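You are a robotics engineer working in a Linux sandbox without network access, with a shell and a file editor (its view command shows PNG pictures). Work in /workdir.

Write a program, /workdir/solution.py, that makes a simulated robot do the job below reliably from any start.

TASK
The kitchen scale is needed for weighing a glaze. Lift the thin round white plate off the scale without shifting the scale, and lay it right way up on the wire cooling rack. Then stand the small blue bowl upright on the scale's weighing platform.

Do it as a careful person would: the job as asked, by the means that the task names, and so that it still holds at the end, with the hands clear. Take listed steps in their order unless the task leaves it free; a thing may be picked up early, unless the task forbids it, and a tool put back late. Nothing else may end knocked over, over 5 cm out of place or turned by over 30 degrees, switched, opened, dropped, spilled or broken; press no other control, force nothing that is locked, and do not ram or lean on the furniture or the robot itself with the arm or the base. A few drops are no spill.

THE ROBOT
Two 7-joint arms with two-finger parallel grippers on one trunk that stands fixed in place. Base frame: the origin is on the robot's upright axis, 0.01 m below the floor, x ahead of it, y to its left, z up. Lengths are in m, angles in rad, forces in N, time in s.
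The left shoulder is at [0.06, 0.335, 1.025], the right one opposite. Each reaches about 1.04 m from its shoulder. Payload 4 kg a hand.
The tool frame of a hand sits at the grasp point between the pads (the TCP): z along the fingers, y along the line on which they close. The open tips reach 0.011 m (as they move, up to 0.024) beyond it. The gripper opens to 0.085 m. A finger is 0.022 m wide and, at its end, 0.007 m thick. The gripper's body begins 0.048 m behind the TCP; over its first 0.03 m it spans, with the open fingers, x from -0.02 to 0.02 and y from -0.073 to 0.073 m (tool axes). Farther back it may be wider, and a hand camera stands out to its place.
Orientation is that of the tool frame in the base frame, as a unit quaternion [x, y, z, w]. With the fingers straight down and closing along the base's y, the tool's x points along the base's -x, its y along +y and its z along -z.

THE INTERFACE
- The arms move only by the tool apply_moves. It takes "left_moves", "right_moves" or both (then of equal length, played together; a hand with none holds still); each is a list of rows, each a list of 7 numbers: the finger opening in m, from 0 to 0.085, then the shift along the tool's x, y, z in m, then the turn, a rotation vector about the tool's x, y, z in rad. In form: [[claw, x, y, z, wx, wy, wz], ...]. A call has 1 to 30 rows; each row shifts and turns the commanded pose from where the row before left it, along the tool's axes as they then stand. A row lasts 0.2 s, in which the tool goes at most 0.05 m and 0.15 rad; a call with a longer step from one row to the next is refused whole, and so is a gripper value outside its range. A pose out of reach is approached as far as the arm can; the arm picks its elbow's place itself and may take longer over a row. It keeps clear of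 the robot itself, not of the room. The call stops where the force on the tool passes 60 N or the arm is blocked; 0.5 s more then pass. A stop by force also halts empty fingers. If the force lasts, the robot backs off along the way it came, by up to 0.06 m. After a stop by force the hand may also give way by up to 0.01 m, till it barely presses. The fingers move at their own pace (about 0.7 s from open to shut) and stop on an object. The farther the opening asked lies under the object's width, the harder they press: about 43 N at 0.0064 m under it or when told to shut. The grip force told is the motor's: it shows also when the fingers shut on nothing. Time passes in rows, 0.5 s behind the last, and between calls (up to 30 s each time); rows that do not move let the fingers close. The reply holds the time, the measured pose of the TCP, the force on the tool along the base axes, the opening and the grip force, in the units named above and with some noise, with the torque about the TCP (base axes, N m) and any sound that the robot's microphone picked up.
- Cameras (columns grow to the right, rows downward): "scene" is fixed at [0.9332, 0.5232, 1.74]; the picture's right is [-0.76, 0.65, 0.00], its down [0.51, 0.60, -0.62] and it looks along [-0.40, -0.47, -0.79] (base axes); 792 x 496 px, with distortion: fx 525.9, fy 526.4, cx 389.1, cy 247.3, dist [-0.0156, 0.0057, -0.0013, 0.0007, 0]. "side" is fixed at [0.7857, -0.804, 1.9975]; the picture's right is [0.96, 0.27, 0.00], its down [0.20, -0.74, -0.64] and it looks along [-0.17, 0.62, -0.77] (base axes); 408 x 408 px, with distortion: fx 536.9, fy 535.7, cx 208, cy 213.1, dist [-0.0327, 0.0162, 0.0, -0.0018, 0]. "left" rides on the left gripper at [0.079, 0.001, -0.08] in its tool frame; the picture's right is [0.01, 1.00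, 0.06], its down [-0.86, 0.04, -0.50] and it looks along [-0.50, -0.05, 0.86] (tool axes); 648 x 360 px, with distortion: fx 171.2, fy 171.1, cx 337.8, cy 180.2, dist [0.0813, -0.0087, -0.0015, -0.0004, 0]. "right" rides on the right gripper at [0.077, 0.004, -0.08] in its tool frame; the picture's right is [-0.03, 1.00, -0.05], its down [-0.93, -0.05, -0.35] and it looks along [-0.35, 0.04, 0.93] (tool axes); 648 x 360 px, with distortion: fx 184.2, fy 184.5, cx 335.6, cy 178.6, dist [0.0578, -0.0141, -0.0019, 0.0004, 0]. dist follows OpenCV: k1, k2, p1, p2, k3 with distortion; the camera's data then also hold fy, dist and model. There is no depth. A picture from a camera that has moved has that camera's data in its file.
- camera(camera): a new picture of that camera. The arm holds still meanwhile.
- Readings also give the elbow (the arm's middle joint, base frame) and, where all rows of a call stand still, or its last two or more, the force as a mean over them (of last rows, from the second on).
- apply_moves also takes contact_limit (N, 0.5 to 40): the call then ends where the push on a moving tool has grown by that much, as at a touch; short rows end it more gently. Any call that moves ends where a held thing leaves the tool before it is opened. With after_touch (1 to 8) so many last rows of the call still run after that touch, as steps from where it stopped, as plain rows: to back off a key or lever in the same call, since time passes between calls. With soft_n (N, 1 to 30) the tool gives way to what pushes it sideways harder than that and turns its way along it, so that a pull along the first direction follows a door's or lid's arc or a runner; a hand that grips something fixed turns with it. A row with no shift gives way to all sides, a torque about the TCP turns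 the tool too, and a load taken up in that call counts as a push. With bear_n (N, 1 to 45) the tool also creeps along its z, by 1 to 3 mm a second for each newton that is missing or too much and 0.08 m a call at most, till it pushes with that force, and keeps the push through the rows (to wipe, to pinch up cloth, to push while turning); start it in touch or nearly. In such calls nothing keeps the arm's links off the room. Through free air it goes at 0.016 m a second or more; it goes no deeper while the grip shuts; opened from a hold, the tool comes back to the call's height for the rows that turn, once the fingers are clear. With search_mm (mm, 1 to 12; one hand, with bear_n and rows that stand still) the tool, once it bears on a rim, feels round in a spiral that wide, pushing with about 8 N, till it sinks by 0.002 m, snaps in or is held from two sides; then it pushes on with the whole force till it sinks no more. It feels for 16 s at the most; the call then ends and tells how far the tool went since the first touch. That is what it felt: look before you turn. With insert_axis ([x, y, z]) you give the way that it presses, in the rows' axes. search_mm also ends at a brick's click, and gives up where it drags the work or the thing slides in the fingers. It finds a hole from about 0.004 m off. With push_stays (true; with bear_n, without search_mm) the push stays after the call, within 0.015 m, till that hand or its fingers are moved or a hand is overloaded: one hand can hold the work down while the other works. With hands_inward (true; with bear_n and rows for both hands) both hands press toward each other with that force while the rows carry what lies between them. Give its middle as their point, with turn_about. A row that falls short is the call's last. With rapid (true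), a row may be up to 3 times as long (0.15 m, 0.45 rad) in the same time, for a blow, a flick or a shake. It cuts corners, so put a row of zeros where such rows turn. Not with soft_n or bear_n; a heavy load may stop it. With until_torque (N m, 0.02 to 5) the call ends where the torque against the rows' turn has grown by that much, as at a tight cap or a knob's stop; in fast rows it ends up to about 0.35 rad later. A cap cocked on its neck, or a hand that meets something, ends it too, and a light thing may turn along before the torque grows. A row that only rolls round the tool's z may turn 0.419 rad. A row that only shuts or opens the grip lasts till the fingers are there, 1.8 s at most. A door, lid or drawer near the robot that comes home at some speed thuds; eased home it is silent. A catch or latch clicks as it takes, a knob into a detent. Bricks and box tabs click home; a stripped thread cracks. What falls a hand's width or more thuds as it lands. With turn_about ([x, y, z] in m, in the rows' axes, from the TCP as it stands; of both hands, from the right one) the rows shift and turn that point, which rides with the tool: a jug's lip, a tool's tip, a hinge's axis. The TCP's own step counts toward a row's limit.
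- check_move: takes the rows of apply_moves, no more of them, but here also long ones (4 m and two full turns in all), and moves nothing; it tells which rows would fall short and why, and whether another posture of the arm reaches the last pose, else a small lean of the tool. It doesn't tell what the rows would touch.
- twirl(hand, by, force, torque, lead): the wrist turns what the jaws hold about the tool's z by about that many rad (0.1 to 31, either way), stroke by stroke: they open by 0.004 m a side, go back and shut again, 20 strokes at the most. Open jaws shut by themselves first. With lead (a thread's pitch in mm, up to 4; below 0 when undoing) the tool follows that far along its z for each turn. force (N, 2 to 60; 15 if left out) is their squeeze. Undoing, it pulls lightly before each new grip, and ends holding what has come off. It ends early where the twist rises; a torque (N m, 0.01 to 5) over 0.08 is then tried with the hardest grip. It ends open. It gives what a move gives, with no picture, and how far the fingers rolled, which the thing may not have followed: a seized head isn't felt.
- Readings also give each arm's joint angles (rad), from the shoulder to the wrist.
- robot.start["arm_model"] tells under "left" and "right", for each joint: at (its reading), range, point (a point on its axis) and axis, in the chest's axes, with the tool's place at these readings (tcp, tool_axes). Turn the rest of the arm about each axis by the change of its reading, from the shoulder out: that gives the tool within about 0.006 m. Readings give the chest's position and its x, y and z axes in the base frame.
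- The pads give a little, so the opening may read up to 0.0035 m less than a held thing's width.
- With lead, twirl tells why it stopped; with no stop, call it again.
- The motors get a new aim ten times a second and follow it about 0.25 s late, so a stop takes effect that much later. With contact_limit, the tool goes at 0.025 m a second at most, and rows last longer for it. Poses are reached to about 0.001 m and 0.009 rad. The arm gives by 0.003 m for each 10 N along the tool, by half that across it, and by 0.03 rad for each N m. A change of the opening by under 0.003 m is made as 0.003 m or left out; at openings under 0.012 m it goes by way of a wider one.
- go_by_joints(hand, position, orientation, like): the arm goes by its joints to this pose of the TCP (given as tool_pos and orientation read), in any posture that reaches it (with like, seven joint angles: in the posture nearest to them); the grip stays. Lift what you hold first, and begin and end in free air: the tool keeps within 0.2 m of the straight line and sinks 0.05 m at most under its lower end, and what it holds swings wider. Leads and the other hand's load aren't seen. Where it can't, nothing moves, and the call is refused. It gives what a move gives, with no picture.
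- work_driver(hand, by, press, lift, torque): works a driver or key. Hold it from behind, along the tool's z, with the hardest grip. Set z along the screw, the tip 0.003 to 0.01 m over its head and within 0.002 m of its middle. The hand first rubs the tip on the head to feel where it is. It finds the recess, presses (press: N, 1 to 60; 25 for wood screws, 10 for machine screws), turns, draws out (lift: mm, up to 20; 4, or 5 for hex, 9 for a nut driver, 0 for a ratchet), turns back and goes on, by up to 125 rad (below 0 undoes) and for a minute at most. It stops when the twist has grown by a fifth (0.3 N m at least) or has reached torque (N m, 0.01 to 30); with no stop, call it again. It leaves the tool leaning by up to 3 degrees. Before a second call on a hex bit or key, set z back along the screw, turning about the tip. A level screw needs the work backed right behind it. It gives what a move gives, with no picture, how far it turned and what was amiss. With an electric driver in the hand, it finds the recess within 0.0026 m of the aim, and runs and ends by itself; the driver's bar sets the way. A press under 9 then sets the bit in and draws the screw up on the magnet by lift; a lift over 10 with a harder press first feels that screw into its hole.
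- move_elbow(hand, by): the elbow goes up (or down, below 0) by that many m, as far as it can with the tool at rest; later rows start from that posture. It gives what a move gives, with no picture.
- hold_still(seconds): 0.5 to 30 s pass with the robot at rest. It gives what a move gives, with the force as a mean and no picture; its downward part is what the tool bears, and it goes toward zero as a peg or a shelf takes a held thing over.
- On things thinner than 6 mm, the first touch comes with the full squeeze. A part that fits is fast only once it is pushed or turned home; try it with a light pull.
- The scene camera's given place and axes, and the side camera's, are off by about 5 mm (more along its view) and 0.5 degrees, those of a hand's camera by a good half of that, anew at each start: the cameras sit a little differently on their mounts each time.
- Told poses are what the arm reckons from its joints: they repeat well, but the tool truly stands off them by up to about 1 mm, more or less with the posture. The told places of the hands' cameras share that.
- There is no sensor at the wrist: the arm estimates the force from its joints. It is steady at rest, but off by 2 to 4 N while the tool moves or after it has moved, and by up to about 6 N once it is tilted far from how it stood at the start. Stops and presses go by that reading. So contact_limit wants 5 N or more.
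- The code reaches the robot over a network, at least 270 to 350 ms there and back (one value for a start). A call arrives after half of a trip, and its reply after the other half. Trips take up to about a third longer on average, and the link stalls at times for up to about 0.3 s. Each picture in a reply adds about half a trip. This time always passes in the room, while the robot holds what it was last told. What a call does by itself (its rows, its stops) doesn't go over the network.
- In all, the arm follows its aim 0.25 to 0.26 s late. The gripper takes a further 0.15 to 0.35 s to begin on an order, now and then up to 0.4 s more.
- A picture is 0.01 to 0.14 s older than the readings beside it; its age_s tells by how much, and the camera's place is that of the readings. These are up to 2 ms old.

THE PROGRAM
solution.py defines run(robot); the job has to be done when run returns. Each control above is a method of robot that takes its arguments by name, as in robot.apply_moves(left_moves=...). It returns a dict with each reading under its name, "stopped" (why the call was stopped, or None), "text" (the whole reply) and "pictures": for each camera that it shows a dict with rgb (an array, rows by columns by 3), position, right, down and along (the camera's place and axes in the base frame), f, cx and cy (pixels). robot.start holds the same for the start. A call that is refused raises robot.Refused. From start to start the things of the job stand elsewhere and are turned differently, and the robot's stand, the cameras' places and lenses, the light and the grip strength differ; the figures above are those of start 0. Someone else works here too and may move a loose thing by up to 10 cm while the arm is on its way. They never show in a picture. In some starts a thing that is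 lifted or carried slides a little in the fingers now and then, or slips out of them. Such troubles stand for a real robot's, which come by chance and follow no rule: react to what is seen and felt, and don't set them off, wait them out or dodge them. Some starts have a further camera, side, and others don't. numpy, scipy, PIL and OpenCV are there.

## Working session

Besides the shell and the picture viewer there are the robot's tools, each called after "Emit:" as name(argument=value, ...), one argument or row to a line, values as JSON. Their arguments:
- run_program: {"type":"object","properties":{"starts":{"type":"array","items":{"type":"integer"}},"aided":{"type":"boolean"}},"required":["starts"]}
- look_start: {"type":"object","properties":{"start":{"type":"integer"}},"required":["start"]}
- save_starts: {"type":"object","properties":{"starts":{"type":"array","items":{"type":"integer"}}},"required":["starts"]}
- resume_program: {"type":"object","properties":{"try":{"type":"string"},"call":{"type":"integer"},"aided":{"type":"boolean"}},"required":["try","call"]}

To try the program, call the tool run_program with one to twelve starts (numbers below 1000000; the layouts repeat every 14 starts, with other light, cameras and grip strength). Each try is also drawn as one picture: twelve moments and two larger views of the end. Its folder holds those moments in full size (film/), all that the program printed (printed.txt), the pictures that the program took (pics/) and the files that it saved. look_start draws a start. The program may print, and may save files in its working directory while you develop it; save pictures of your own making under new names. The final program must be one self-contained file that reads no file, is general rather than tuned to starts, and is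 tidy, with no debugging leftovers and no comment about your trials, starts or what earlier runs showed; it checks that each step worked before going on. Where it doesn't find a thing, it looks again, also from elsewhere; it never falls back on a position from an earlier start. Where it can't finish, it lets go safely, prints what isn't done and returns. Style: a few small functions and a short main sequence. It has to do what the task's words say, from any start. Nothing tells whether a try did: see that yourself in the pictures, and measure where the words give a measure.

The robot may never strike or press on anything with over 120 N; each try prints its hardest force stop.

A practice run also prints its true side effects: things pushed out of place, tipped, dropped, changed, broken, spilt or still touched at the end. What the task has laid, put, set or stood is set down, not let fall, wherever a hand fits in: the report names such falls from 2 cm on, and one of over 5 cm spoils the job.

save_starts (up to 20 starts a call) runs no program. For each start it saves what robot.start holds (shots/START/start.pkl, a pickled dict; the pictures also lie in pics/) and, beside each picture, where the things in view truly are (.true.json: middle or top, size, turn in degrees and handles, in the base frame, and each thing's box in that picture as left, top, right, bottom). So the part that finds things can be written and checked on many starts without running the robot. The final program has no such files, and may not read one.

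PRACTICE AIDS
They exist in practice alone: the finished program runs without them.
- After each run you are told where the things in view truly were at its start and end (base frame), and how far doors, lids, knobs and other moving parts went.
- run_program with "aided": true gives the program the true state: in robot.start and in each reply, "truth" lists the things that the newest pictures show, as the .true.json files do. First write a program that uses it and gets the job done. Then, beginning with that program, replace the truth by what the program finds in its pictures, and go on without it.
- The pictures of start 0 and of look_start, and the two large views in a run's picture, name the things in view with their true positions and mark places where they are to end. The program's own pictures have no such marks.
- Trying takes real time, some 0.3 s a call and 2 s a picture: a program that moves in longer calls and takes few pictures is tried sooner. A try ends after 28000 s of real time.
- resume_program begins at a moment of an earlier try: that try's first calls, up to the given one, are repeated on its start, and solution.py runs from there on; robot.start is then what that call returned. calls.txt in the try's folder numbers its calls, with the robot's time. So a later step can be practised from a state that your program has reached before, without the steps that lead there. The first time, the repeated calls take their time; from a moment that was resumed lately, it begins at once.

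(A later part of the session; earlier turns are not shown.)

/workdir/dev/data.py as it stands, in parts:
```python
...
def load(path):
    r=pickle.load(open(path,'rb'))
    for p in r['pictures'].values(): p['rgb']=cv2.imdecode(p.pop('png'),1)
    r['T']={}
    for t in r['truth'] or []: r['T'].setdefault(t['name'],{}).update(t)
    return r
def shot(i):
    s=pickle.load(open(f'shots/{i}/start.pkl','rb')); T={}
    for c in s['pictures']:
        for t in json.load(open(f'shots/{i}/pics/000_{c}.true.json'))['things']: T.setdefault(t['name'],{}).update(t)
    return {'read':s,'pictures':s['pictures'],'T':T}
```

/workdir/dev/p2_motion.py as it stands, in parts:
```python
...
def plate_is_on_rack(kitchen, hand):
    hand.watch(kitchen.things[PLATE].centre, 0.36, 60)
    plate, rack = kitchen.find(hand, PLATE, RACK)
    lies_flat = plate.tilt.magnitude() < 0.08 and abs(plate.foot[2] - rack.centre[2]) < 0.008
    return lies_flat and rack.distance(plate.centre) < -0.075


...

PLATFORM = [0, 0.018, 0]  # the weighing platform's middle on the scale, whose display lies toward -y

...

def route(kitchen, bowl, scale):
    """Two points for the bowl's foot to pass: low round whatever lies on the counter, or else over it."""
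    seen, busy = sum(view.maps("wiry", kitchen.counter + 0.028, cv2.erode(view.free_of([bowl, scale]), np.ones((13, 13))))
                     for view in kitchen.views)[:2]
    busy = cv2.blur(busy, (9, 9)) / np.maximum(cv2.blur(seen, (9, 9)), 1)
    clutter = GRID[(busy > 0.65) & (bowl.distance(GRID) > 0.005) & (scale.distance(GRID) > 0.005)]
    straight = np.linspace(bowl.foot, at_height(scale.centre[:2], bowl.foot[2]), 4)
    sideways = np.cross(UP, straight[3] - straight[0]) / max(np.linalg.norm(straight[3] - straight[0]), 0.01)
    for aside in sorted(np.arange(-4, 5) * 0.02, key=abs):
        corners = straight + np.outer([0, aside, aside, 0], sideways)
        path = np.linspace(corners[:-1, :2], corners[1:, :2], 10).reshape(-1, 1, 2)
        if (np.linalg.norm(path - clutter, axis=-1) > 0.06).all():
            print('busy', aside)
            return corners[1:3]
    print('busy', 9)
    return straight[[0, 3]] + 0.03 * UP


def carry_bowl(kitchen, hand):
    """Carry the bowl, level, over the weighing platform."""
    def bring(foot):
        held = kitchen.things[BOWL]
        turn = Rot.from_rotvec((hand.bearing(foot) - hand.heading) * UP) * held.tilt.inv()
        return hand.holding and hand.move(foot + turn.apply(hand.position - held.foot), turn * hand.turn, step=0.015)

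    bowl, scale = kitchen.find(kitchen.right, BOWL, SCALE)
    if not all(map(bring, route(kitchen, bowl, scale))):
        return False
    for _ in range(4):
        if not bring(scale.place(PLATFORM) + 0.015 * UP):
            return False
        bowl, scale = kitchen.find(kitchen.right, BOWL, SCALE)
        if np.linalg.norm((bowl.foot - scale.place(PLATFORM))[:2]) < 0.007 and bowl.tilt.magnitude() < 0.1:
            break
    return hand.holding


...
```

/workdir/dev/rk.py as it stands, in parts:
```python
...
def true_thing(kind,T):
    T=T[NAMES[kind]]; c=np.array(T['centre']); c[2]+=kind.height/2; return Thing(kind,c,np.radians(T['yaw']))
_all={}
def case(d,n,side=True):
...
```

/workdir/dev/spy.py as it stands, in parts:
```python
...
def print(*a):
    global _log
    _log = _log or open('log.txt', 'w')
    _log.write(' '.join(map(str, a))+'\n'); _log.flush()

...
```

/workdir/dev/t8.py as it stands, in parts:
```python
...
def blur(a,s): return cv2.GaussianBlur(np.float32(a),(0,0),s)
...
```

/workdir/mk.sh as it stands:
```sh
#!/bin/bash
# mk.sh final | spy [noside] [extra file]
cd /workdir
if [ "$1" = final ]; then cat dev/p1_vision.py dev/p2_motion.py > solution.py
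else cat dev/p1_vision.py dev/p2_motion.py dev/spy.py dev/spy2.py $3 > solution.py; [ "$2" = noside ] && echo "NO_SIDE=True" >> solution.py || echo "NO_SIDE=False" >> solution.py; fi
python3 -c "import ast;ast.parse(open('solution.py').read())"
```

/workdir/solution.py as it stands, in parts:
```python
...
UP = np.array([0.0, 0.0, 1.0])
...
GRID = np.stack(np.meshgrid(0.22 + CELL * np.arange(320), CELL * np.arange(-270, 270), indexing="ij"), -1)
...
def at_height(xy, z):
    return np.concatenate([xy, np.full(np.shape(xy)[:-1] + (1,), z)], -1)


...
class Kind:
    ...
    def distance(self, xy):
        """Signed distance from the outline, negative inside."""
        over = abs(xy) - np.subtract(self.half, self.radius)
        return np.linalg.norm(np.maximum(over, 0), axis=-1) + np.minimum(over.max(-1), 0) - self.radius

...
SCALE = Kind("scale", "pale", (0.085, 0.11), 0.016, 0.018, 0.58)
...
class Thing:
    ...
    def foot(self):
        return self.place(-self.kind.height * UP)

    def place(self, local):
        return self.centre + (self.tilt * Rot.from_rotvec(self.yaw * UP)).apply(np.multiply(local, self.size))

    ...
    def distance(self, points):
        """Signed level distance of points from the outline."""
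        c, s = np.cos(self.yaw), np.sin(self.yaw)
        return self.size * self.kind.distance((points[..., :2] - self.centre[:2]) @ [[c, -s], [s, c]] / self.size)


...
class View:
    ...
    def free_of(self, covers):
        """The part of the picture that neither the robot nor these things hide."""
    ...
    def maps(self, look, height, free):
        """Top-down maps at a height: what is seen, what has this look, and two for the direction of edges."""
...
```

```bash
cd /workdir && sed -n 420,900p dev/p2_motion.py
```

```text
    transfer(kitchen, kitchen.right, pick_up_plate, carry_plate, release_plate, plate_is_on_rack)


def move_bowl(kitchen):
    kitchen.right.watch(kitchen.things[SCALE].centre, 0.42, 50, swing=25)
    orient_scale(kitchen)
    kitchen.measure(kitchen.left, BOWL)
    transfer(kitchen, kitchen.left, pick_up_bowl, carry_bowl, release_bowl, bowl_is_on_scale)


def run(robot):
    kitchen = Kitchen(robot)
    to_do = {"lay the plate on the rack": move_plate, "stand the bowl on the scale": move_bowl}
    try:
        for name, step in list(to_do.items()):
            step(kitchen)
            del to_do[name]
        print("Done: the plate lies on the rack and the bowl stands on the scale.")
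    except (Trouble, robot.Refused) as trouble:
        print(f"Not done: {'; '.join(to_do)} ({trouble}).")
```

```bash
cd /workdir && python3 dev/sumlog.py 014 | cut -c1-220 | head -120; cat dev/fault.py; cat dev/spy2.py; ls runs | tail -20
```

```text
014_start51 t 287.8 | plate 0.92/2 bowl 0.89/3 scale 0.87/1 rack 0.72/7 | carryP! plate_is_on_rack! carryB! bowl_is_on_scale! [-0.02, -0.02] [] Done: th
014_start55 t 302.0 | plate 0.89/2 bowl 0.87/3 scale 0.86/2 rack 0.71/10 | carryP! plate_is_on_rack! carryB! bowl_is_on_scale! [-0.02, 0.0] [] Done: th
      #59 r t=111.4 p=[0.5222, -0.1064, 1.0684] stopped in row 3 (right hand): the held thing left the tool; the commanded pose is now the measured one
         TEXT ['heard: click']
         TEXT ['heard: click']
014_start56 t 298.1 | plate 0.90/2 bowl 0.85/3 scale 0.87/1 rack 0.66/6 | carryP! plate_is_on_rack! carryB! bowl_is_on_scale! [0.0, 0.0] [] Done: th
014_start57 t 228.4 | plate 0.89/2 bowl 0.88/2 scale 0.86/2 rack 0.77/8 | carryP! carryB! bowl_is_on_scale! [0.0, 0.0] [] Done: th
014_start58 t 288.9 | plate 0.88/3 bowl 0.88/2 scale 0.87/2 rack 0.71/9 | carryP! plate_is_on_rack! carryB! bowl_is_on_scale! [-0.06, 0.0] [] Done: th
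014_start59 t 300.1 | plate 0.85/5 bowl 0.86/2 scale 0.85/1 rack 0.62/11 | carryP! plate_is_on_rack! carryB! bowl_is_on_scale! [0.0, 0.0] [] Done: th
014_start60 t 280.5 | plate 0.86/2 bowl 0.90/2 scale 0.86/1 rack 0.70/3 | carryP! plate_is_on_rack! carryB! bowl_is_on_scale! [0.0, 0.0] [] Done: th
      #59 r t=109.3 p=[0.5364, -0.0806, 1.0598] stopped in row 3 (right hand): the held thing left the tool; the commanded pose is now the measured one
014_start61 t 287.4 | plate 0.93/2 bowl 0.89/4 scale 0.82/2 rack 0.65/6 | carryP! plate_is_on_rack! carryB! bowl_is_on_scale! [-0.04, 0.0] [] Done: th

_move = Hand.move
_state = {}
def _faulty(self, position, turn=None, step=0.04, **o):
    key = self.load
    rng = _state.setdefault('rng', np.random.default_rng(int(abs(self.kitchen.robot.start['pictures']['scene']['rgb'].astype(int).sum())) % 99991))
    if key and step >= 0.012 and _state.get(key) != 'done':
        goal = self.kitchen.things[RACK if key is PLATE else SCALE].centre
        left = _state.setdefault(key, rng.uniform(0.1, 0.9) * np.linalg.norm((goal - self.kitchen.things[key].centre)[:2]))
        d = np.linalg.norm(position - self.position)
        if d < left: _state[key] -= d
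        else:
            _state[key] = 'done'; f = left / d
            _move(self, self.position + f * (position - self.position), self.turn * Rot.from_rotvec(f * (self.turn.inv() * turn).as_rotvec()), step)
            print('!!!! DROP', key.name)
            self.load = None; self.claw = 0.024
            if key is PLATE: _move(self, self.position - 0.028 * ahead(self.heading), None, 0.006)
            else: self.grip(0.024)
            self.grip(0); self.load = key
            return False
    return _move(self, position, turn, step, **o)
Hand.move = _faulty


import builtins
def _err(spy, t):
    name = {'plate': 'side plate', 'bowl': 'small bowl', 'scale': 'kitchen scale', 'rack': 'cooling rack'}[t.kind.name]
    T = spy.now.get(name)
    s = f"{t.kind.name} score {t.score:.2f} size {t.size:.3f} "
    if T is None: return s + f"at {t.centre.round(4)} yaw {np.degrees(t.yaw):.0f} tilt {np.degrees(t.tilt.magnitude()):.1f}"
    mid = t.place(-t.kind.height/2*UP)
    return s + f"err {((mid-T['centre'])*1000).round(1)} " + (f"tilt {np.degrees(t.tilt.magnitude()):.1f}/{T.get('tilt',0)}" if t.kind.is_round else f"yaw {(np.degrees(t.yaw)-T['yaw']+90)%180-90:.0f}")
_run, _spot, _measure, _plan = run, Kitchen.spot, Kitchen.measure, plan_plate_pinch
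def _s(self, kind):
    t = _spot(self, kind); print(f'   SEE@{self.robot.n}', _err(self.robot, t)); return t
def _m(self, hand, kind):
    t = _measure(self, hand, kind); print(f'   MEASURED@{self.robot.n}', _err(self.robot, t)); return t
def plan_plate_pinch(kitchen, hand, plate):
    p = _plan(kitchen, hand, plate); z = p.turn.apply(UP)
    print(f'   PINCH heading {np.degrees(np.arctan2(z[1], z[0])):.0f} dip {np.degrees(np.arcsin(-z[2])):.0f} firm {p.firm} room {kitchen.clearance(p.position+p.turn.apply(UNDERSIDE)):.4f}'); return p
Kitchen.spot, Kitchen.measure = _s, _m
def _traced(f):
    def g(*a):
        print('>>', f.__name__); r = f(*a); print('<<', f.__name__, r); return r
    return g
for _n in ('pick_up_plate carry_plate release_plate plate_is_on_rack pick_up_bowl carry_bowl release_bowl bowl_is_on_scale').split():
    globals()[_n] = _traced(globals()[_n])
def run(robot):
    np.set_printoptions(suppress=True)
    spy = Spy(robot)
    if NO_SIDE: spy.start = dict(spy.start, pictures={c: p for c, p in spy.start['pictures'].items() if c != 'side'})
    _run(spy)
    builtins.print(open('log.txt').read().strip().split('\n')[-1])
012_start44
012_start45
012_start46
012_start47
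013_start48
013_start49
013_start50
013_start51
013_start52
013_start53
013_start54
013_start55
014_start51
014_start55
014_start56
014_start57
014_start58
014_start59
014_start60
014_start61
```

View /workdir/start0/pics/000_scene.png

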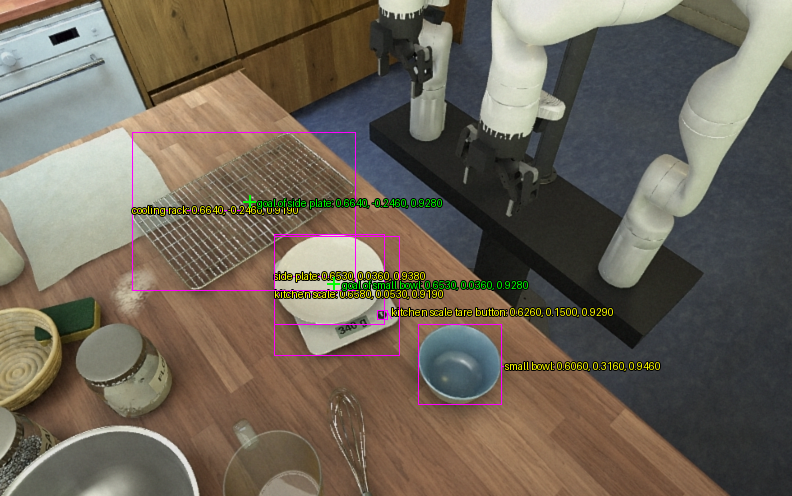

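```bash
cd /workdir && cat dev/rk.py dev/data.py dev/spy.py; python3 - <<'E'
import json,numpy as np,cv2
c=json.load(open('start0/pics/000_scene.json'));print({k:v for k,v in c.items()})
A=np.array([c['right'],c['down'],c['along']]);p=np.array(c['position'])
for u in [(245,64),(500,287),(738,495)]:
    r=np.array([(u[0]-c['cx'])/c['f'],(u[1]-c['cy'])/c['f'],1])@A
    print(p+r*(0.91-p[2])/r[2])
E
ls shots | tr '\n' ' '
```

```text
import sys,time,glob,re; sys.path.insert(0,'dev')
from p1_vision import *; from data import *
NAMES={PLATE:'side plate',BOWL:'small bowl',SCALE:'kitchen scale',RACK:'cooling rack'}
def true_thing(kind,T):
    T=T[NAMES[kind]]; c=np.array(T['centre']); c[2]+=kind.height/2; return Thing(kind,c,np.radians(T['yaw']))
_all={}
def case(d,n,side=True):
    if d not in _all:
        _all[d]={}
        for f in sorted(glob.glob(d+'/rec_*.pkl')):
            for t in pickle.load(open(f,'rb'))['truth']:
                if 'centre' in t and t['name'] not in _all[d]: _all[d][t['name']]=t
    recs=[load(f) for k in range(n-3,n+1) for f in glob.glob(f'{d}/rec_{k:03d}.pkl')]
    T=dict(_all[d]); pics={}
    for r in recs:
        T.update({k:t for k,t in r['T'].items() if 'centre' in t}); pics.update({c:(p,r['read']) for c,p in r['pictures'].items()})
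    return [View(p,Mount(c in SIDES),rd) for c,(p,rd) in pics.items() if side or c!='side'],T
def cases(pattern,what):
    for d in sorted(glob.glob('runs/'+pattern)):
        for n in re.findall(rf'SEE@(\d+) {what}',open(d+'/log.txt').read()): yield d,int(n)
if __name__=='__main__':
    rows=[]
    for d,n in (('runs/012_start34',47),('runs/012_start34',51),('runs/012_start37',51)):
        views,T=case(d,n); covers=[true_thing(k,T) for k in (PLATE,BOWL,SCALE)]; k=true_thing(RACK,T); row=[]
        for v in views:
            m=v.maps('wiry',k.centre[2],v.free_of(covers))
            a=np.uint8(np.clip(sample(v.rgb,v.project(at_height(GRID,k.centre[2]))),0,255))[...,::-1].copy()
            b=np.uint8(np.dstack([(1-m[0])*120+m[1]*255,m[1]*255,m[1]*255])); b[abs(k.distance(GRID))<0.0015]=(0,0,255)
            row+=[a[20:290,70:330],b[20:290,70:330]]
        rows.append(np.hstack(row))
    cv2.imwrite('dbg/rk.png',np.vstack(rows))
import pickle, glob, cv2, numpy as np, json
def load(path):
    r=pickle.load(open(path,'rb'))
    for p in r['pictures'].values(): p['rgb']=cv2.imdecode(p.pop('png'),1)
    r['T']={}
    for t in r['truth'] or []: r['T'].setdefault(t['name'],{}).update(t)
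    return r
def shot(i):
    s=pickle.load(open(f'shots/{i}/start.pkl','rb')); T={}
    for c in s['pictures']:
        for t in json.load(open(f'shots/{i}/pics/000_{c}.true.json'))['things']: T.setdefault(t['name'],{}).update(t)
    return {'read':s,'pictures':s['pictures'],'T':T}

_log = None
def print(*a):
    global _log
    _log = _log or open('log.txt', 'w')
    _log.write(' '.join(map(str, a))+'\n'); _log.flush()

class Spy:
    """Development wrapper: logs calls and true changes, saves pictures with readings and truth."""
    def __init__(s, robot):
        import pickle
        s.r = robot; s.start = robot.start; s.Refused = robot.Refused
        s.truth = {}; s.now = {}; s.n = 0; s.read = robot.start
        s.note('start', {}, robot.start)
    def note(s, name, kw, r):
        import pickle
        if 'left_tool_pos' in r: s.read = r
        for side in ('left', 'right'):
            if side+'_moves' in kw and name == 'apply_moves' or kw.get('hand') == side:
                print(f"#{s.n} {side[0]} t={r['clock']} p={r[side+'_tool_pos']} F={r[side+'_force']} w={r[side+'_grip_width']} q={[round(a,1) for a in r[side+'_joint angles']]}", (r['stopped'] or '').replace("the force on the tool changed by as much as was asked; the commanded pose now lies on the row's line, as far along as the tool got", 'TOUCH'))
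        known = ('stopped','clock','left','right','chest','taken','every row')
        extra = [l for l in r['text'].split('\n') if not l.startswith(known) or 'short' in l]
        if extra: print('   TEXT', extra)
        for t in r.get('truth', []):
            if 'centre' not in t: continue
            s.now[t['name']] = t
            now = t['centre']+[t.get('yaw', 0), t.get('tilt', 0)]
            old = s.truth.get(t['name'])
            if old and 'button' not in t['name']:
                was = old['centre']+[old.get('yaw', 0), old.get('tilt', 0)]
                if max(abs(a-b)/k for a, b, k in zip(now, was, (.0015, .0015, .0015, 1.5, .5))) > 1:
                    print('      true', t['name'], now, t.get('foot_top_z'))
                    s.truth[t['name']] = t
            else: s.truth[t['name']] = t
        if r['pictures']:
            keep = {k: v for k, v in s.read.items() if k not in ('pictures', 'truth', 'text')}
            pics = {c: {k: v for k, v in p.items() if k != 'rgb'} | {'png': cv2.imencode('.png', p['rgb'])[1]} for c, p in r['pictures'].items()}
            pickle.dump({'read': keep, 'pictures': pics, 'truth': r.get('truth')}, open(f'rec_{s.n:03d}.pkl', 'wb'))
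    def __getattr__(s, name):
        def call(**kw):
            s.n += 1
            r = getattr(s.r, name)(**kw)
            s.note(name, kw, r)
            return r
        return call
{'position': [0.9332, 0.5232, 1.74], 'right': [-0.7603, 0.6496, 0.0], 'down': [0.5102, 0.5971, -0.619], 'along': [-0.4021, -0.4706, -0.7854], 'f': 525.9, 'cx': 389.1, 'cy': 247.3, 'fy': 526.4, 'dist': [-0.0156, 0.0057, -0.0013, 0.0007, 0], 'model': 'radial', 'age_s': 0.04}
[ 0.39176514 -0.72505703  0.91      ]
[0.4106252  0.23539821 0.91      ]
[0.41976028 0.70940152 0.91      ]
0 1 10 11 12 13 14 15 16 17 18 19 2 3 4 5 6 7 8 9 
```

```bash
cd /workdir && python3 - <<'E'
import sys; sys.path.insert(0,'dev')
from rk import *
np.set_printoptions(suppress=True,precision=3)
for i in range(14):
    T=shot(i)['T']
    b=np.array(T['small bowl']['centre']); s=true_thing(SCALE,T)
    btn=[t for n,t in T.items() if 'button' in n]
    plat=s.place([0,0.018,0]); B=s.place([0.0545,-0.0864,0])
    loc=Rot.from_rotvec(-s.yaw*UP).apply(b-s.centre)
    res=[]
    for end in (s.centre,plat):
      straight=np.linspace(b,end,4); sw=np.cross(UP,straight[3]-straight[0]); sw/=np.linalg.norm(sw)
      r=[]
      for a in np.arange(-4,5)*0.02:
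        c=straight+np.outer([0,a,a,0],sw); c[3]=plat
        path=np.linspace(c[:-1,:2],c[1:,:2],10).reshape(-1,2)
        r.append(int(1000*np.linalg.norm(path-B[:2],axis=1).min()))
      res.append(r)
    print(i,b[:2],s.centre[:2],round(np.degrees(s.yaw)),'bowl local',loc[:2],res[1], B[:2], btn[0].get('centre') or btn[0].get('top') if btn else None)
E
```

```text
0 [0.606 0.316] [0.658 0.053] 166 bowl local [ 0.114 -0.243] [69, 51, 31, 12, 8, 28, 48, 68, 81] [0.626 0.15 ] [0.626, 0.15, 0.929]Traceback (most recent call last):
  File "<stdin>", line 6, in <module>
  File "/workdir/dev/rk.py", line 5, in true_thing
    T=T[NAMES[kind]]; c=np.array(T['centre']); c[2]+=kind.height/2; return Thing(kind,c,np.radians(T['yaw']))
      ~^^^^^^^^^^^^^
KeyError: 'kitchen scale'
```

```bash
cd /workdir && python3 - <<'E'
import sys; sys.path.insert(0,'dev')
from rk import *
import rk
np.set_printoptions(suppress=True,precision=3)
done=set()
for d in sorted(glob.glob('runs/01[0-4]_*')):
    i=int(d.split('start')[1])
    if i%14 in done: continue
    done.add(i%14)
    case(d,0); T=rk._all[d]
    b=np.array(T['small bowl']['centre']); s=true_thing(SCALE,T)
    plat=s.place([0,0.018,0]); B=s.place([0.0545,-0.0864,0])
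    loc=Rot.from_rotvec(-s.yaw*UP).apply(b-s.centre)
    res=[]
    for end in (s.centre,plat):
      straight=np.linspace(b,end,4); sw=np.cross(UP,straight[3]-straight[0]); sw/=np.linalg.norm(sw)
      r=[]
      for a in np.arange(-4,5)*0.02:
        c=straight+np.outer([0,a,a,0],sw); c[3]=plat
        path=np.linspace(c[:-1,:2],c[1:,:2],10).reshape(-1,2)
        r.append(int(1000*np.linalg.norm(path-B[:2],axis=1).min()))
      res.append(r)
    print(i%14,b[:2],s.centre[:2],round(np.degrees(s.yaw)),'bowl local',loc[:2],res[1], sw[:2])
E
```

```text
0 [0.606 0.316] [0.658 0.053] 166 bowl local [ 0.114 -0.243] [69, 51, 31, 12, 8, 28, 48, 68, 81] [0.986 0.167]
9 [0.679 0.297] [ 0.654 -0.114] 166 bowl local [ 0.075 -0.405] [24, 11, 4, 19, 35, 50, 64, 76, 86] [ 0.998 -0.068]
6 [0.456 0.459] [0.626 0.084] -160 bowl local [ 0.031 -0.411] [14, 3, 15, 31, 46, 61, 74, 84, 93] [0.912 0.41 ]
7 [0.697 0.356] [0.687 0.001] 176 bowl local [ 0.015 -0.355] [15, 5, 15, 32, 50, 66, 80, 91, 99] [ 1.   -0.03]
8 [0.696 0.305] [0.7   0.004] 170 bowl local [ 0.056 -0.296] [40, 25, 7, 16, 35, 55, 72, 85, 95] [1.    0.003]
10 [0.66 0.28] [ 0.791 -0.006] 175 bowl local [ 0.155 -0.273] [70, 57, 41, 21, 4, 19, 39, 55, 68] [0.92  0.392]
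11 [0.644 0.159] [ 0.698 -0.038] 174 bowl local [ 0.074 -0.19 ] [63, 43, 23, 4, 16, 36, 56, 76, 87] [0.972 0.236]
12 [0.518 0.342] [0.679 0.105] -160 bowl local [ 0.07  -0.278] [48, 31, 11, 9, 28, 48, 68, 83, 93] [0.835 0.55 ]
13 [0.556 0.316] [0.696 0.009] -171 bowl local [ 0.09  -0.325] [42, 28, 13, 7, 26, 44, 61, 75, 86] [0.915 0.403]
1 [0.61  0.307] [0.723 0.043] -169 bowl local [ 0.061 -0.281] [44, 27, 7, 12, 32, 52, 71, 85, 95] [0.924 0.382]
2 [0.636 0.375] [0.678 0.033] -175 bowl local [ 0.012 -0.344] [16, 2, 15, 33, 51, 67, 81, 92, 101] [0.993 0.12 ]
3 [0.583 0.303] [0.766 0.072] 171 bowl local [ 0.217 -0.2  ] [97, 87, 73, 55, 35, 15, 5, 24, 41] [0.81  0.587]
4 [0.531 0.475] [0.681 0.1  ] -170 bowl local [ 0.083 -0.395] [28, 14, 4, 17, 33, 48, 62, 74, 84] [0.932 0.363]
5 [0.511 0.435] [0.648 0.005] -177 bowl local [ 0.114 -0.437] [27, 16, 7, 13, 28, 42, 55, 66, 77] [0.956 0.294]
```

```bash
cd /workdir && cp dev/p2_motion.py dev/p2_motion.bak14 && python3 - <<'E'
s=open('dev/p2_motion.py').read()
a=s.index('def route(kitchen'); b=s.index('def carry_bowl')
s=s[:a]+'''def clutter(kitchen, bowl, scale):
    """The places on the map where the newest views show something else than bare counter, bowl or scale."""
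    frees = [cv2.erode(view.free_of([bowl, scale]), np.ones((13, 13))) for view in kitchen.views]
    seen, busy = sum(view.maps("wiry", kitchen.counter + 0.028, free) for view, free in zip(kitchen.views, frees))[:2]
    busy = cv2.blur(busy, (9, 9)) / np.maximum(cv2.blur(seen, (9, 9)), 1)
    return GRID[(busy > 0.65) & (bowl.distance(GRID) > 0.005) & (scale.distance(GRID) > 0.005)]


def route(bowl, scale, obstacles):
    """Two points for the bowl's foot to pass: low round the obstacles and the tare button, or else over them."""
    straight = np.linspace(bowl.foot, at_height(scale.place(PLATFORM)[:2], bowl.foot[2]), 4)
    sideways = np.cross(UP, straight[3] - straight[0]) / max(np.linalg.norm(straight[3] - straight[0]), 0.01)
    counter_front = min(bowl.foot[0] - 0.01, scale.centre[0] - 0.12)
    options = [(-1, straight[[0, 3]] + 0.03 * UP)]
    for aside in np.arange(-4, 5) * 0.02:
        corners = straight + np.outer([0, aside, aside, 0], sideways)
        path = np.linspace(corners[:-1, :2], corners[1:, :2], 10).reshape(-1, 1, 2)
        if (np.linalg.norm(path - obstacles, axis=-1) > 0.06).all() and corners[:, 0].min() > counter_front:
            from_button = np.linalg.norm(path - scale.place(TARE_BUTTON)[:2], axis=-1).min()
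            options.append((min(from_button, 0.045) - 0.2 * abs(aside), corners[1:3]))
    return max(options, key=lambda option: option[0])[1]


'''+s[b:]
s=s.replace('route(kitchen, bowl, scale)))','route(bowl, scale, clutter(kitchen, bowl, scale))))')
s=s.replace("PLATFORM = [0, 0.018, 0]  # the weighing platform's middle on the scale, whose display lies toward -y",
"# Places on the scale, whose display lies toward its -y: the weighing platform's middle and the tare button.\nPLATFORM, TARE_BUTTON = [0, 0.018, 0], [0.0545, -0.0865, 0]")
s=s.replace("rack.distance(plate.centre) < -0.075","rack.distance(plate.centre) < -0.09")
open('dev/p2_motion.py','w').write(s)
E
awk 'length>120{print FILENAME": "FNR": "length}' dev/p1_vision.py dev/p2_motion.py; ./mk.sh spy side dev/fault.py
```

```text
dev/p2_motion.py: 118: 125
dev/p2_motion.py: 212: 125
```

Emit:
run_program(
  starts=[55,57,62,63,64,65,66,67],
  aided=true,
)

```text
start 55: the program ran to its end; ended at 299 s after 177 calls; force stops 0; side effects: none; picture: runs/015_start55/film.png
truly, at the start (base frame, m): side plate middle [0.699, -0.008, 0.931], turned -171.0 degrees; cooling rack top [0.693, -0.325, 0.922], turned -156.0 degrees; small bowl middle [0.556, 0.316, 0.94], turned 39.0 degrees; kitchen scale pan top [0.699, -0.008, 0.921], turned -171.0 degrees; kitchen scale tare button middle [0.629, 0.086, 0.922], slid to -0.0 (shut 0.0, open 0.002)
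truly, at the end (base frame, m): side plate middle [0.699, -0.313, 0.932], turned 166.0 degrees; cooling rack top [0.693, -0.325, 0.922], turned -156.0 degrees; small bowl middle [0.702, -0.009, 0.958], turned 16.0 degrees; kitchen scale pan top [0.699, -0.008, 0.921], turned -171.0 degrees; kitchen scale tare button middle [0.629, 0.086, 0.922], slid to -0.0 (shut 0.0, open 0.002); cooling rack middle [0.693, -0.325, 0.913], turned -156.0 degrees; kitchen scale middle [0.696, 0.009, 0.912], turned -171.0 degrees; whisk middle [0.778, 0.279, 0.93], turned -128.0 degrees; measuring jug middle [0.915, 0.225, 0.976], turned -41.0 degrees
truly, parts that move: kitchen scale tare button slides from 0 (shut) to 2 (open) mm: -0 at the start, -0 to -0 on the way, -0 at the end
Done: the plate lies on the rack and the bowl stands on the scale.

start 57: the program ran to its end; ended at 233 s after 151 calls; force stops 0; side effects: none; picture: runs/015_start57/film.png
truly, at the start (base frame, m): side plate middle [0.726, 0.025, 0.919], turned -169.0 degrees; cooling rack top [0.675, -0.315, 0.909], turned -40.0 degrees; small bowl middle [0.61, 0.307, 0.928], turned 170.0 degrees; kitchen scale pan top [0.726, 0.025, 0.909], turned -169.0 degrees; kitchen scale tare button middle [0.652, 0.116, 0.91], slid to -0.0 (shut 0.0, open 0.002); cooling rack middle [0.675, -0.315, 0.9], turned -40.0 degrees; kitchen scale middle [0.723, 0.043, 0.9], turned -169.0 degrees
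truly, at the end (base frame, m): side plate middle [0.665, -0.308, 0.919], turned 164.0 degrees; cooling rack top [0.675, -0.316, 0.909], turned -40.0 degrees; small bowl middle [0.729, 0.026, 0.946], turned 142.0 degrees; kitchen scale pan top [0.726, 0.025, 0.909], turned -169.0 degrees; kitchen scale tare button middle [0.652, 0.116, 0.91], slid to -0.0 (shut 0.0, open 0.002); cooling rack middle [0.675, -0.316, 0.9], turned -40.0 degrees; kitchen scale middle [0.723, 0.043, 0.9], turned -169.0 degrees; whisk middle [0.864, 0.29, 0.918], turned -140.0 degrees
truly, parts that move: kitchen scale tare button slides from 0 (shut) to 2 (open) mm: -0 at the start, -0 to -0 on the way, -0 at the end
Done: the plate lies on the rack and the bowl stands on the scale.

start 62: the program ran to its end; ended at 278 s after 171 calls; force stops 0; side effects: none; picture: runs/015_start62/film.png
truly, at the start (base frame, m): side plate middle [0.632, 0.067, 0.923], turned -160.0 degrees; cooling rack top [0.722, -0.246, 0.914], turned -7.0 degrees; small bowl middle [0.456, 0.459, 0.932], turned 103.0 degrees; kitchen scale pan top [0.632, 0.067, 0.913], turned -160.0 degrees; kitchen scale middle [0.626, 0.084, 0.904], turned -160.0 degrees; kitchen scale tare button middle [0.545, 0.145, 0.914], slid to -0.0 (shut 0.0, open 0.002); cooling rack middle [0.722, -0.246, 0.905], turned -7.0 degrees
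truly, at the end (base frame, m): side plate middle [0.723, -0.244, 0.923], turned 173.0 degrees; cooling rack top [0.722, -0.246, 0.913], turned -7.0 degrees; small bowl middle [0.637, 0.068, 0.95], turned 51.0 degrees; kitchen scale pan top [0.632, 0.067, 0.913], turned -160.0 degrees; kitchen scale tare button middle [0.545, 0.145, 0.914], slid to -0.0 (shut 0.0, open 0.002); kitchen scale middle [0.626, 0.084, 0.904], turned -160.0 degrees; cooling rack middle [0.722, -0.246, 0.904], turned -7.0 degrees; whisk middle [0.721, 0.37, 0.922], turned -82.0 degrees; measuring jug middle [0.859, 0.344, 0.968], turned -61.0 degrees
truly, parts that move: kitchen scale tare button slides from 0 (shut) to 2 (open) mm: -0 at the start, -0 to -0 on the way, -0 at the end
Done: the plate lies on the rack and the bowl stands on the scale.

start 63: the program ran to its end; ended at 280 s after 180 calls; force stops 0; side effects: none; picture: runs/015_start63/film.png
truly, at the start (base frame, m): side plate middle [0.686, -0.017, 0.921], turned 176.0 degrees; cooling rack top [0.79, -0.317, 0.911], turned -171.0 degrees; small bowl middle [0.697, 0.356, 0.93], turned -60.0 degrees; kitchen scale pan top [0.686, -0.017, 0.911], turned 176.0 degrees; kitchen scale middle [0.687, 0.001, 0.902], turned 176.0 degrees; kitchen scale tare button middle [0.638, 0.09, 0.912], slid to -0.0 (shut 0.0, open 0.002)
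truly, at the end (base frame, m): side plate middle [0.791, -0.313, 0.921], turned 149.0 degrees; cooling rack top [0.79, -0.318, 0.911], turned -171.0 degrees; small bowl middle [0.688, -0.018, 0.948], turned -85.0 degrees; kitchen scale pan top [0.686, -0.017, 0.911], turned 176.0 degrees; kitchen scale tare button middle [0.638, 0.09, 0.912], slid to -0.0 (shut 0.0, open 0.002); kitchen scale middle [0.687, 0.001, 0.902], turned 176.0 degrees; cooling rack middle [0.79, -0.318, 0.902], turned -171.0 degrees; whisk middle [0.798, 0.287, 0.92], turned -104.0 degrees
truly, parts that move: kitchen scale tare button slides from 0 (shut) to 2 (open) mm: -0 at the start, -0 to -0 on the way, -0 at the end
Done: the plate lies on the rack and the bowl stands on the scale.

start 64: the program ran to its end; ended at 299 s after 178 calls; force stops 0; side effects: none; picture: runs/015_start64/film.png
truly, at the start (base frame, m): side plate middle [0.696, -0.014, 0.918], turned 170.0 degrees; cooling rack top [0.746, -0.328, 0.908], turned 2.0 degrees; small bowl middle [0.696, 0.305, 0.927], turned -142.0 degrees; kitchen scale pan top [0.696, -0.014, 0.908], turned 170.0 degrees; kitchen scale tare button middle [0.661, 0.098, 0.909], slid to -0.0 (shut 0.0, open 0.002); kitchen scale middle [0.7, 0.004, 0.899], turned 170.0 degrees
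truly, at the end (base frame, m): side plate middle [0.742, -0.328, 0.918], turned 130.0 degrees; cooling rack top [0.746, -0.328, 0.908], turned 2.0 degrees; small bowl middle [0.697, -0.014, 0.945], turned -163.0 degrees; kitchen scale pan top [0.696, -0.014, 0.908], turned 170.0 degrees; kitchen scale tare button middle [0.661, 0.098, 0.909], slid to -0.0 (shut 0.0, open 0.002); kitchen scale middle [0.7, 0.004, 0.899], turned 170.0 degrees; cooling rack middle [0.746, -0.328, 0.899], turned 2.0 degrees; whisk middle [0.828, 0.265, 0.917], turned -130.0 degrees
truly, parts that move: kitchen scale tare button slides from 0 (shut) to 2 (open) mm: -0 at the start, -0 to -0 on the way, -0 at the end
Done: the plate lies on the rack and the bowl stands on the scale.

start 65: the program ran to its end; ended at 217 s after 145 calls; force stops 0; side effects: none; picture: runs/015_start65/film.png
truly, at the start (base frame, m): side plate middle [0.649, -0.132, 0.932], turned 166.0 degrees; cooling rack top [0.585, -0.357, 0.922], turned 173.0 degrees; small bowl middle [0.679, 0.297, 0.941], turned -115.0 degrees; kitchen scale pan top [0.649, -0.132, 0.922], turned 166.0 degrees; kitchen scale tare button middle [0.622, -0.017, 0.923], slid to -0.0 (shut 0.0, open 0.002); kitchen scale middle [0.654, -0.114, 0.913], turned 166.0 degrees; whisk middle [0.793, 0.16, 0.931], turned -119.0 degrees; cooling rack middle [0.585, -0.357, 0.913], turned 173.0 degrees
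truly, at the end (base frame, m): side plate middle [0.588, -0.347, 0.932], turned 136.0 degrees; cooling rack top [0.585, -0.357, 0.922], turned 173.0 degrees; small bowl middle [0.65, -0.133, 0.959], turned -147.0 degrees; kitchen scale pan top [0.649, -0.132, 0.922], turned 166.0 degrees; cooling rack middle [0.585, -0.357, 0.913], turned 173.0 degrees; kitchen scale tare button middle [0.622, -0.017, 0.923], slid to -0.0 (shut 0.0, open 0.002); kitchen scale middle [0.654, -0.114, 0.913], turned 166.0 degrees; measuring jug middle [0.885, 0.042, 0.977], turned -60.0 degrees; whisk middle [0.793, 0.16, 0.931], turned -119.0 degrees
truly, parts that move: kitchen scale tare button slides from 0 (shut) to 2 (open) mm: -0 at the start, -0 to 1.8 on the way, -0 at the end
Done: the plate lies on the rack and the bowl stands on the scale.

start 66: the program ran to its end; ended at 231 s after 151 calls; force stops 0; side effects: none; picture: runs/015_start66/film.png
truly, at the start (base frame, m): side plate middle [0.789, -0.024, 0.919], turned 175.0 degrees; cooling rack top [0.744, -0.316, 0.909], turned -178.0 degrees; small bowl middle [0.66, 0.28, 0.928], turned 104.0 degrees; kitchen scale pan top [0.789, -0.024, 0.909], turned 175.0 degrees; cooling rack middle [0.744, -0.316, 0.9], turned -178.0 degrees; kitchen scale middle [0.791, -0.006, 0.9], turned 175.0 degrees; kitchen scale tare button middle [0.744, 0.085, 0.91], slid to -0.0 (shut 0.0, open 0.002)
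truly, at the end (base frame, m): side plate middle [0.741, -0.292, 0.919], turned 154.0 degrees; cooling rack top [0.744, -0.316, 0.909], turned -178.0 degrees; small bowl middle [0.791, -0.026, 0.946], turned 79.0 degrees; kitchen scale pan top [0.789, -0.024, 0.909], turned 175.0 degrees; kitchen scale tare button middle [0.744, 0.085, 0.91], slid to -0.0 (shut 0.0, open 0.002); cooling rack middle [0.744, -0.316, 0.9], turned -178.0 degrees; kitchen scale middle [0.791, -0.006, 0.9], turned 175.0 degrees; whisk middle [0.887, 0.262, 0.918], turned -80.0 degrees
truly, parts that move: kitchen scale tare button slides from 0 (shut) to 2 (open) mm: -0 at the start, -0 to -0 on the way, -0 at the end
Done: the plate lies on the rack and the bowl stands on the scale.

start 67: the program ran to its end; ended at 292 s after 181 calls; force stops 0; side effects: none; picture: runs/015_start67/film.png
truly, at the start (base frame, m): side plate middle [0.696, -0.056, 0.92], turned 174.0 degrees; cooling rack top [0.635, -0.282, 0.91], turned 173.0 degrees; small bowl middle [0.644, 0.159, 0.928], turned -180.0 degrees; kitchen scale pan top [0.696, -0.056, 0.91], turned 174.0 degrees; kitchen scale tare button middle [0.653, 0.054, 0.911], slid to -0.0 (shut 0.0, open 0.002); cooling rack middle [0.635, -0.282, 0.901], turned 173.0 degrees
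truly, at the end (base frame, m): side plate middle [0.643, -0.277, 0.92], turned 173.0 degrees; cooling rack top [0.635, -0.282, 0.91], turned 173.0 degrees; small bowl middle [0.696, -0.059, 0.946], turned 163.0 degrees; kitchen scale pan top [0.696, -0.056, 0.91], turned 174.0 degrees; cooling rack middle [0.635, -0.282, 0.901], turned 173.0 degrees; kitchen scale tare button middle [0.653, 0.054, 0.911], slid to -0.0 (shut 0.0, open 0.002); kitchen scale middle [0.698, -0.038, 0.901], turned 174.0 degrees; whisk middle [0.827, 0.24, 0.918], turned -82.0 degrees
truly, parts that move: kitchen scale tare button slides from 0 (shut) to 2 (open) mm: -0 at the start, -0 to -0 on the way, -0 at the end
Done: the plate lies on the rack and the bowl stands on the scale.
```

```bash
cd /workdir && python3 dev/sumlog.py 015 | cut -c1-200; sed -n '/>> pick_up_bowl/,$p' runs/015_start65/log.txt | cut -c1-190 | head -90
```

```text
015_start55 t 296.9 | plate 0.91/2 bowl 0.88/3 scale 0.85/2 rack 0.69/10 | carryP! plate_is_on_rack! carryB! bowl_is_on_scale! [] [] Done: th
      true cooling rack [0.692, -0.323, 0.922, -156.0, 6] [0.9, 0.945]
      true cooling rack [0.693, -0.324, 0.92, -156.0, 4] [0.901, 0.939]
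      true cooling rack [0.693, -0.325, 0.913, -156.0, 0] [0.903, 0.922]
015_start57 t 230.3 | plate 0.88/3 bowl 0.88/2 scale 0.86/2 rack 0.68/8 | carryB! bowl_is_on_scale! [] [] Done: th
015_start62 t 275.5 | plate 0.92/2 bowl 0.88/5 scale 0.83/1 rack 0.68/3 | carryP! plate_is_on_rack! carryB! bowl_is_on_scale! [] [] Done: th
015_start63 t 277.8 | plate 0.86/3 bowl 0.88/5 scale 0.85/2 rack 0.69/6 | carryP! plate_is_on_rack! carryB! bowl_is_on_scale! [] [] Done: th
015_start64 t 296.9 | plate 0.88/1 bowl 0.87/2 scale 0.85/2 rack 0.59/4 | carryP! plate_is_on_rack! carryB! bowl_is_on_scale! [] [] Done: th
      true cooling rack [0.746, -0.325, 0.917, 2.0, 11] [0.884, 0.95]
      true cooling rack [0.746, -0.325, 0.915, 2.0, 10] [0.885, 0.946]
      true cooling rack [0.746, -0.328, 0.9, 2.0, 0] [0.89, 0.909]
015_start65 t 214.6 | plate 0.95/2 bowl 0.85/4 scale 0.88/2 rack 0.81/7 | carryP! carryB! bowl_is_on_scale! [] [] Done: th
         TEXT ['heard: click']
015_start66 t 228.4 | plate 0.95/1 bowl 0.87/3 scale 0.83/1 rack 0.67/10 | carryP! carryB! bowl_is_on_scale! [] [] Done: th
015_start67 t 290.0 | plate 0.89/2 bowl 0.86/2 scale 0.68/2 rack 0.63/11 | carryP! plate_is_on_rack! carryB! bowl_is_on_scale! [] [] Done: th
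>> pick_up_bowl
#88 l t=140.4 p=[0.6013, 0.2994, 1.1057] F=[-0.5, 2.1, -0.3] w=0.0367 q=[0.3, 0.3, 0.4, 1.3, -0.2, 1.2, 1.7] 
#89 l t=142.0 p=[0.6012, 0.3, 1.024] F=[1.2, 1.6, 1.4] w=0.0367 q=[0.3, 0.4, 0.3, 1.5, -0.2, 1.0, 1.7] 
   SEE@93 bowl score 0.86 size 0.981 err [ 2.  -1.7  0.6] tilt 2.2/0
#94 l t=147.3 p=[0.6202, 0.298, 0.9713] F=[1.6, 0.3, 1.4] w=0.0363 q=[0.3, 0.5, 0.3, 1.6, -0.2, 0.8, 1.8] 
#95 l t=149.1 p=[0.6199, 0.2977, 0.972] F=[1.3, 1.6, 1.4] w=0.0061 q=[0.3, 0.5, 0.3, 1.6, -0.2, 0.9, 1.8] 
      true small bowl [0.679, 0.296, 0.941, -116.0, 1] [0.904, 0.979]
#96 l t=151.1 p=[0.6194, 0.2973, 1.0082] F=[2.3, 1.3, -2.6] w=0.0061 q=[0.3, 0.4, 0.4, 1.5, -0.2, 0.9, 1.7] 
      true small bowl [0.679, 0.296, 0.978, -116.0, 1] [0.94, 1.016]
<< pick_up_bowl True
>> carry_bowl
   SEE@100 bowl score 0.92 size 0.981 err [-1.8 -1.   3.2] tilt 2.0/1
   SEE@100 scale score 0.98 size 0.998 err [-0.6 -1.5  1.7] yaw -1
#101 l t=157.5 p=[0.5947, 0.171, 1.009] F=[1.0, 0.9, -2.0] w=0.0061 q=[0.5, 0.4, 0.3, 1.5, -0.2, 1.0, 1.7] 
      true small bowl [0.651, 0.155, 0.977, -129.0, 1] [0.939, 1.015]
#102 l t=160.2 p=[0.5885, 0.0386, 1.0101] F=[1.0, 1.7, -3.9] w=0.0061 q=[0.6, 0.5, 0.2, 1.3, -0.2, 1.0, 1.7] 
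      true small bowl [0.641, 0.011, 0.979, -141.0, 1] [0.941, 1.016]
#103 l t=161.4 p=[0.5918, 0.0129, 1.0095] F=[1.0, 0.1, -1.7] w=0.0061 q=[0.6, 0.6, 0.2, 1.2, -0.2, 1.1, 1.7] 
      true small bowl [0.643, -0.017, 0.978, -143.0, 1] [0.94, 1.016]
!!!! DROP bowl
#104 l t=162.9 p=[0.5914, 0.0129, 1.0096] F=[1.2, 0.6, 0.1] w=0.0239 q=[0.6, 0.6, 0.2, 1.2, -0.2, 1.1, 1.7] 
      true small bowl [0.637, -0.013, 0.961, -142.0, 3] [0.919, 1.002]
#105 l t=165.7 p=[0.5913, 0.013, 1.0098] F=[1.3, -0.1, -1.0] w=0.0061 q=[0.6, 0.6, 0.2, 1.2, -0.2, 1.1, 1.7] 
      true small bowl [0.645, -0.016, 0.964, -141.0, 2] [0.924, 1.004]
<< carry_bowl False
>> release_bowl
#106 l t=168.0 p=[0.5917, 0.0132, 1.0036] F=[2.1, 0.4, 1.8] w=0.0061 q=[0.6, 0.6, 0.2, 1.2, -0.2, 1.1, 1.7] stopped in row 7 (left hand): TOUCH
   TEXT ['heard: click']
      true small bowl [0.647, -0.017, 0.96, -142.0, 0] [0.923, 0.997]
#107 l t=169.7 p=[0.5916, 0.0133, 1.0032] F=[1.7, -0.4, 1.4] w=0.0061 q=[0.6, 0.6, 0.2, 1.3, -0.2, 1.0, 1.7] stopped in row 4 (left hand): TOUCH
#108 l t=171.2 p=[0.5917, 0.0132, 1.0032] F=[1.4, -0.2, 1.7] w=0.0061 q=[0.6, 0.6, 0.2, 1.2, -0.2, 1.1, 1.7] stopped in row 4 (left hand): TOUCH
#109 l t=173.6 p=[0.5916, 0.0132, 1.0023] F=[1.4, 0.7, 0.2] w=0.03 q=[0.6, 0.6, 0.2, 1.2, -0.2, 1.0, 1.7] 
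      true small bowl [0.648, -0.017, 0.96, -141.0, 2] [0.92, 1.0]
#110 l t=176.2 p=[0.5649, 0.0315, 1.1172] F=[3.2, 1.5, 1.0] w=0.03 q=[0.6, 0.5, 0.2, 1.1, -0.1, 1.3, 1.7] 
<< release_bowl None
>> bowl_is_on_scale
#111 l t=178.0 p=[0.5281, 0.1251, 1.2234] F=[1.9, 1.3, -1.2] w=0.0853 q=[0.3, 0.1, 0.1, 1.5, -0.4, 1.1, 2.3] 
#112 l t=179.0 p=[0.5285, 0.1247, 1.2247] F=[1.4, 1.4, 0.2] w=0.0853 q=[0.3, 0.0, 0.1, 1.5, -0.5, 1.1, 2.3] 
   SEE@116 bowl score 0.90 size 0.981 err [0.5 0.1 3.3] tilt 0.8/2
   SEE@116 scale score 0.94 size 1.002 err [-0.9 -0.6  1.7] yaw -0
<< bowl_is_on_scale False
>> pick_up_bowl
#117 l t=183.7 p=[0.5837, 0.0221, 1.1065] F=[0.6, 0.7, 2.0] w=0.0359 q=[0.6, 0.5, 0.2, 1.0, -0.1, 1.4, 1.6] 
#118 l t=185.1 p=[0.5824, 0.0232, 1.0476] F=[1.6, 0.8, 1.8] w=0.0359 q=[0.6, 0.5, 0.2, 1.2, -0.1, 1.2, 1.7] 
   SEE@122 bowl score 0.90 size 0.981 err [-1.3 -0.8  3.2] tilt 1.0/2
#123 l t=190.6 p=[0.5953, 0.0141, 0.9973] F=[2.0, 1.1, 1.2] w=0.0359 q=[0.6, 0.6, 0.2, 1.2, -0.1, 1.0, 1.7] 
#124 l t=192.4 p=[0.5953, 0.014, 0.9971] F=[1.3, 1.0, 0.9] w=0.0053 q=[0.6, 0.6, 0.2, 1.2, -0.1, 1.1, 1.7] 
      true small bowl [0.648, -0.015, 0.96, -140.0, 2] [0.921, 0.999]
#125 l t=193.8 p=[0.5957, 0.0138, 1.0114] F=[1.3, 1.3, -1.8] w=0.0053 q=[0.6, 0.6, 0.2, 1.2, -0.1, 1.1, 1.7] 
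      true small bowl [0.648, -0.016, 0.974, -140.0, 2] [0.936, 1.013]
<< pick_up_bowl True
>> carry_bowl
   SEE@129 bowl score 0.85 size 0.981 err [-1.7  0.   3.6] tilt 1.1/2
   SEE@129 scale score 0.95 size 1.001 err [-1.7 -1.7  1.7] yaw -0
#130 l t=198.9 p=[0.597, -0.0237, 1.0114] F=[0.4, 0.1, -1.4] w=0.0053 q=[0.7, 0.6, 0.2, 1.1, -0.1, 1.1, 1.6] 
      true small bowl [0.649, -0.055, 0.975, -142.0, 1] [0.937, 1.012]
#131 l t=200.5 p=[0.5983, -0.0611, 1.0117] F=[2.0, 2.4, -1.6] w=0.0053 q=[0.7, 0.7, 0.1, 1.0, -0.1, 1.2, 1.6] 
      true small bowl [0.648, -0.095, 0.975, -145.0, 1] [0.937, 1.013]
#132 l t=201.9 p=[0.6008, -0.0977, 1.007] F=[2.0, 0.7, -1.0] w=0.0053 q=[0.7, 0.8, 0.1, 0.9, -0.1, 1.2, 1.6] 
      true small bowl [0.649, -0.133, 0.97, -147.0, 1] [0.931, 1.008]
   SEE@136 bowl score 0.91 size 0.981 err [-0.9 -1.5  2.4] tilt 0.2/1
   SEE@136 scale score 0.95 size 0.998 err [-1.5 -1.3  1.7] yaw -1
<< carry_bowl True
>> release_bowl
#137 l t=207.8 p=[0.6011, -0.0976, 0.9956] F=[1.6, 0.0, -1.4] w=0.0053 q=[0.7, 0.8, 0.1, 0.9, -0.1, 1.2, 1.6] stopped in row 11 (left hand): TOUCH
      true small bowl [0.65, -0.133, 0.959, -147.0, 0] [0.922, 0.996]
#138 l t=209.4 p=[0.6011, -0.0976, 0.9957] F=[1.6, 0.1, -0.7] w=0.03 q=[0.7, 0.8, 0.1, 0.9, -0.1, 1.2, 1.6] 
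#139 l t=211.8 p=[0.5755, -0.0792, 1.1112] F=[0.4, 1.7, 0.3] w=0.03 q=[0.7, 0.7, 0.1, 0.7, -0.1, 1.5, 1.6] 
<< release_bowl None
>> bowl_is_on_scale
#140 l t=213.6 p=[0.555, 0.0214, 1.2115] F=[0.1, 2.7, -0.1] w=0.0853 q=[0.3, 0.2, -0.0, 1.3, -0.4, 1.0, 2.2] 
#141 l t=214.6 p=[0.5554, 0.0214, 1.212] F=[1.2, 1.7, 0.4] w=0.0853 q=[0.3, 0.2, -0.0, 1.3, -0.4, 1.0, 2.2] 
   SEE@145 bowl score 0.88 size 0.981 err [ 0.8 -0.7  1.9] tilt 1.1/0
   SEE@145 scale score 0.95 size 0.999 err [-0.8 -0.9  1.7] yaw -1
<< bowl_is_on_scale True
Done: the plate lies on the rack and the bowl stands on the scale.
```

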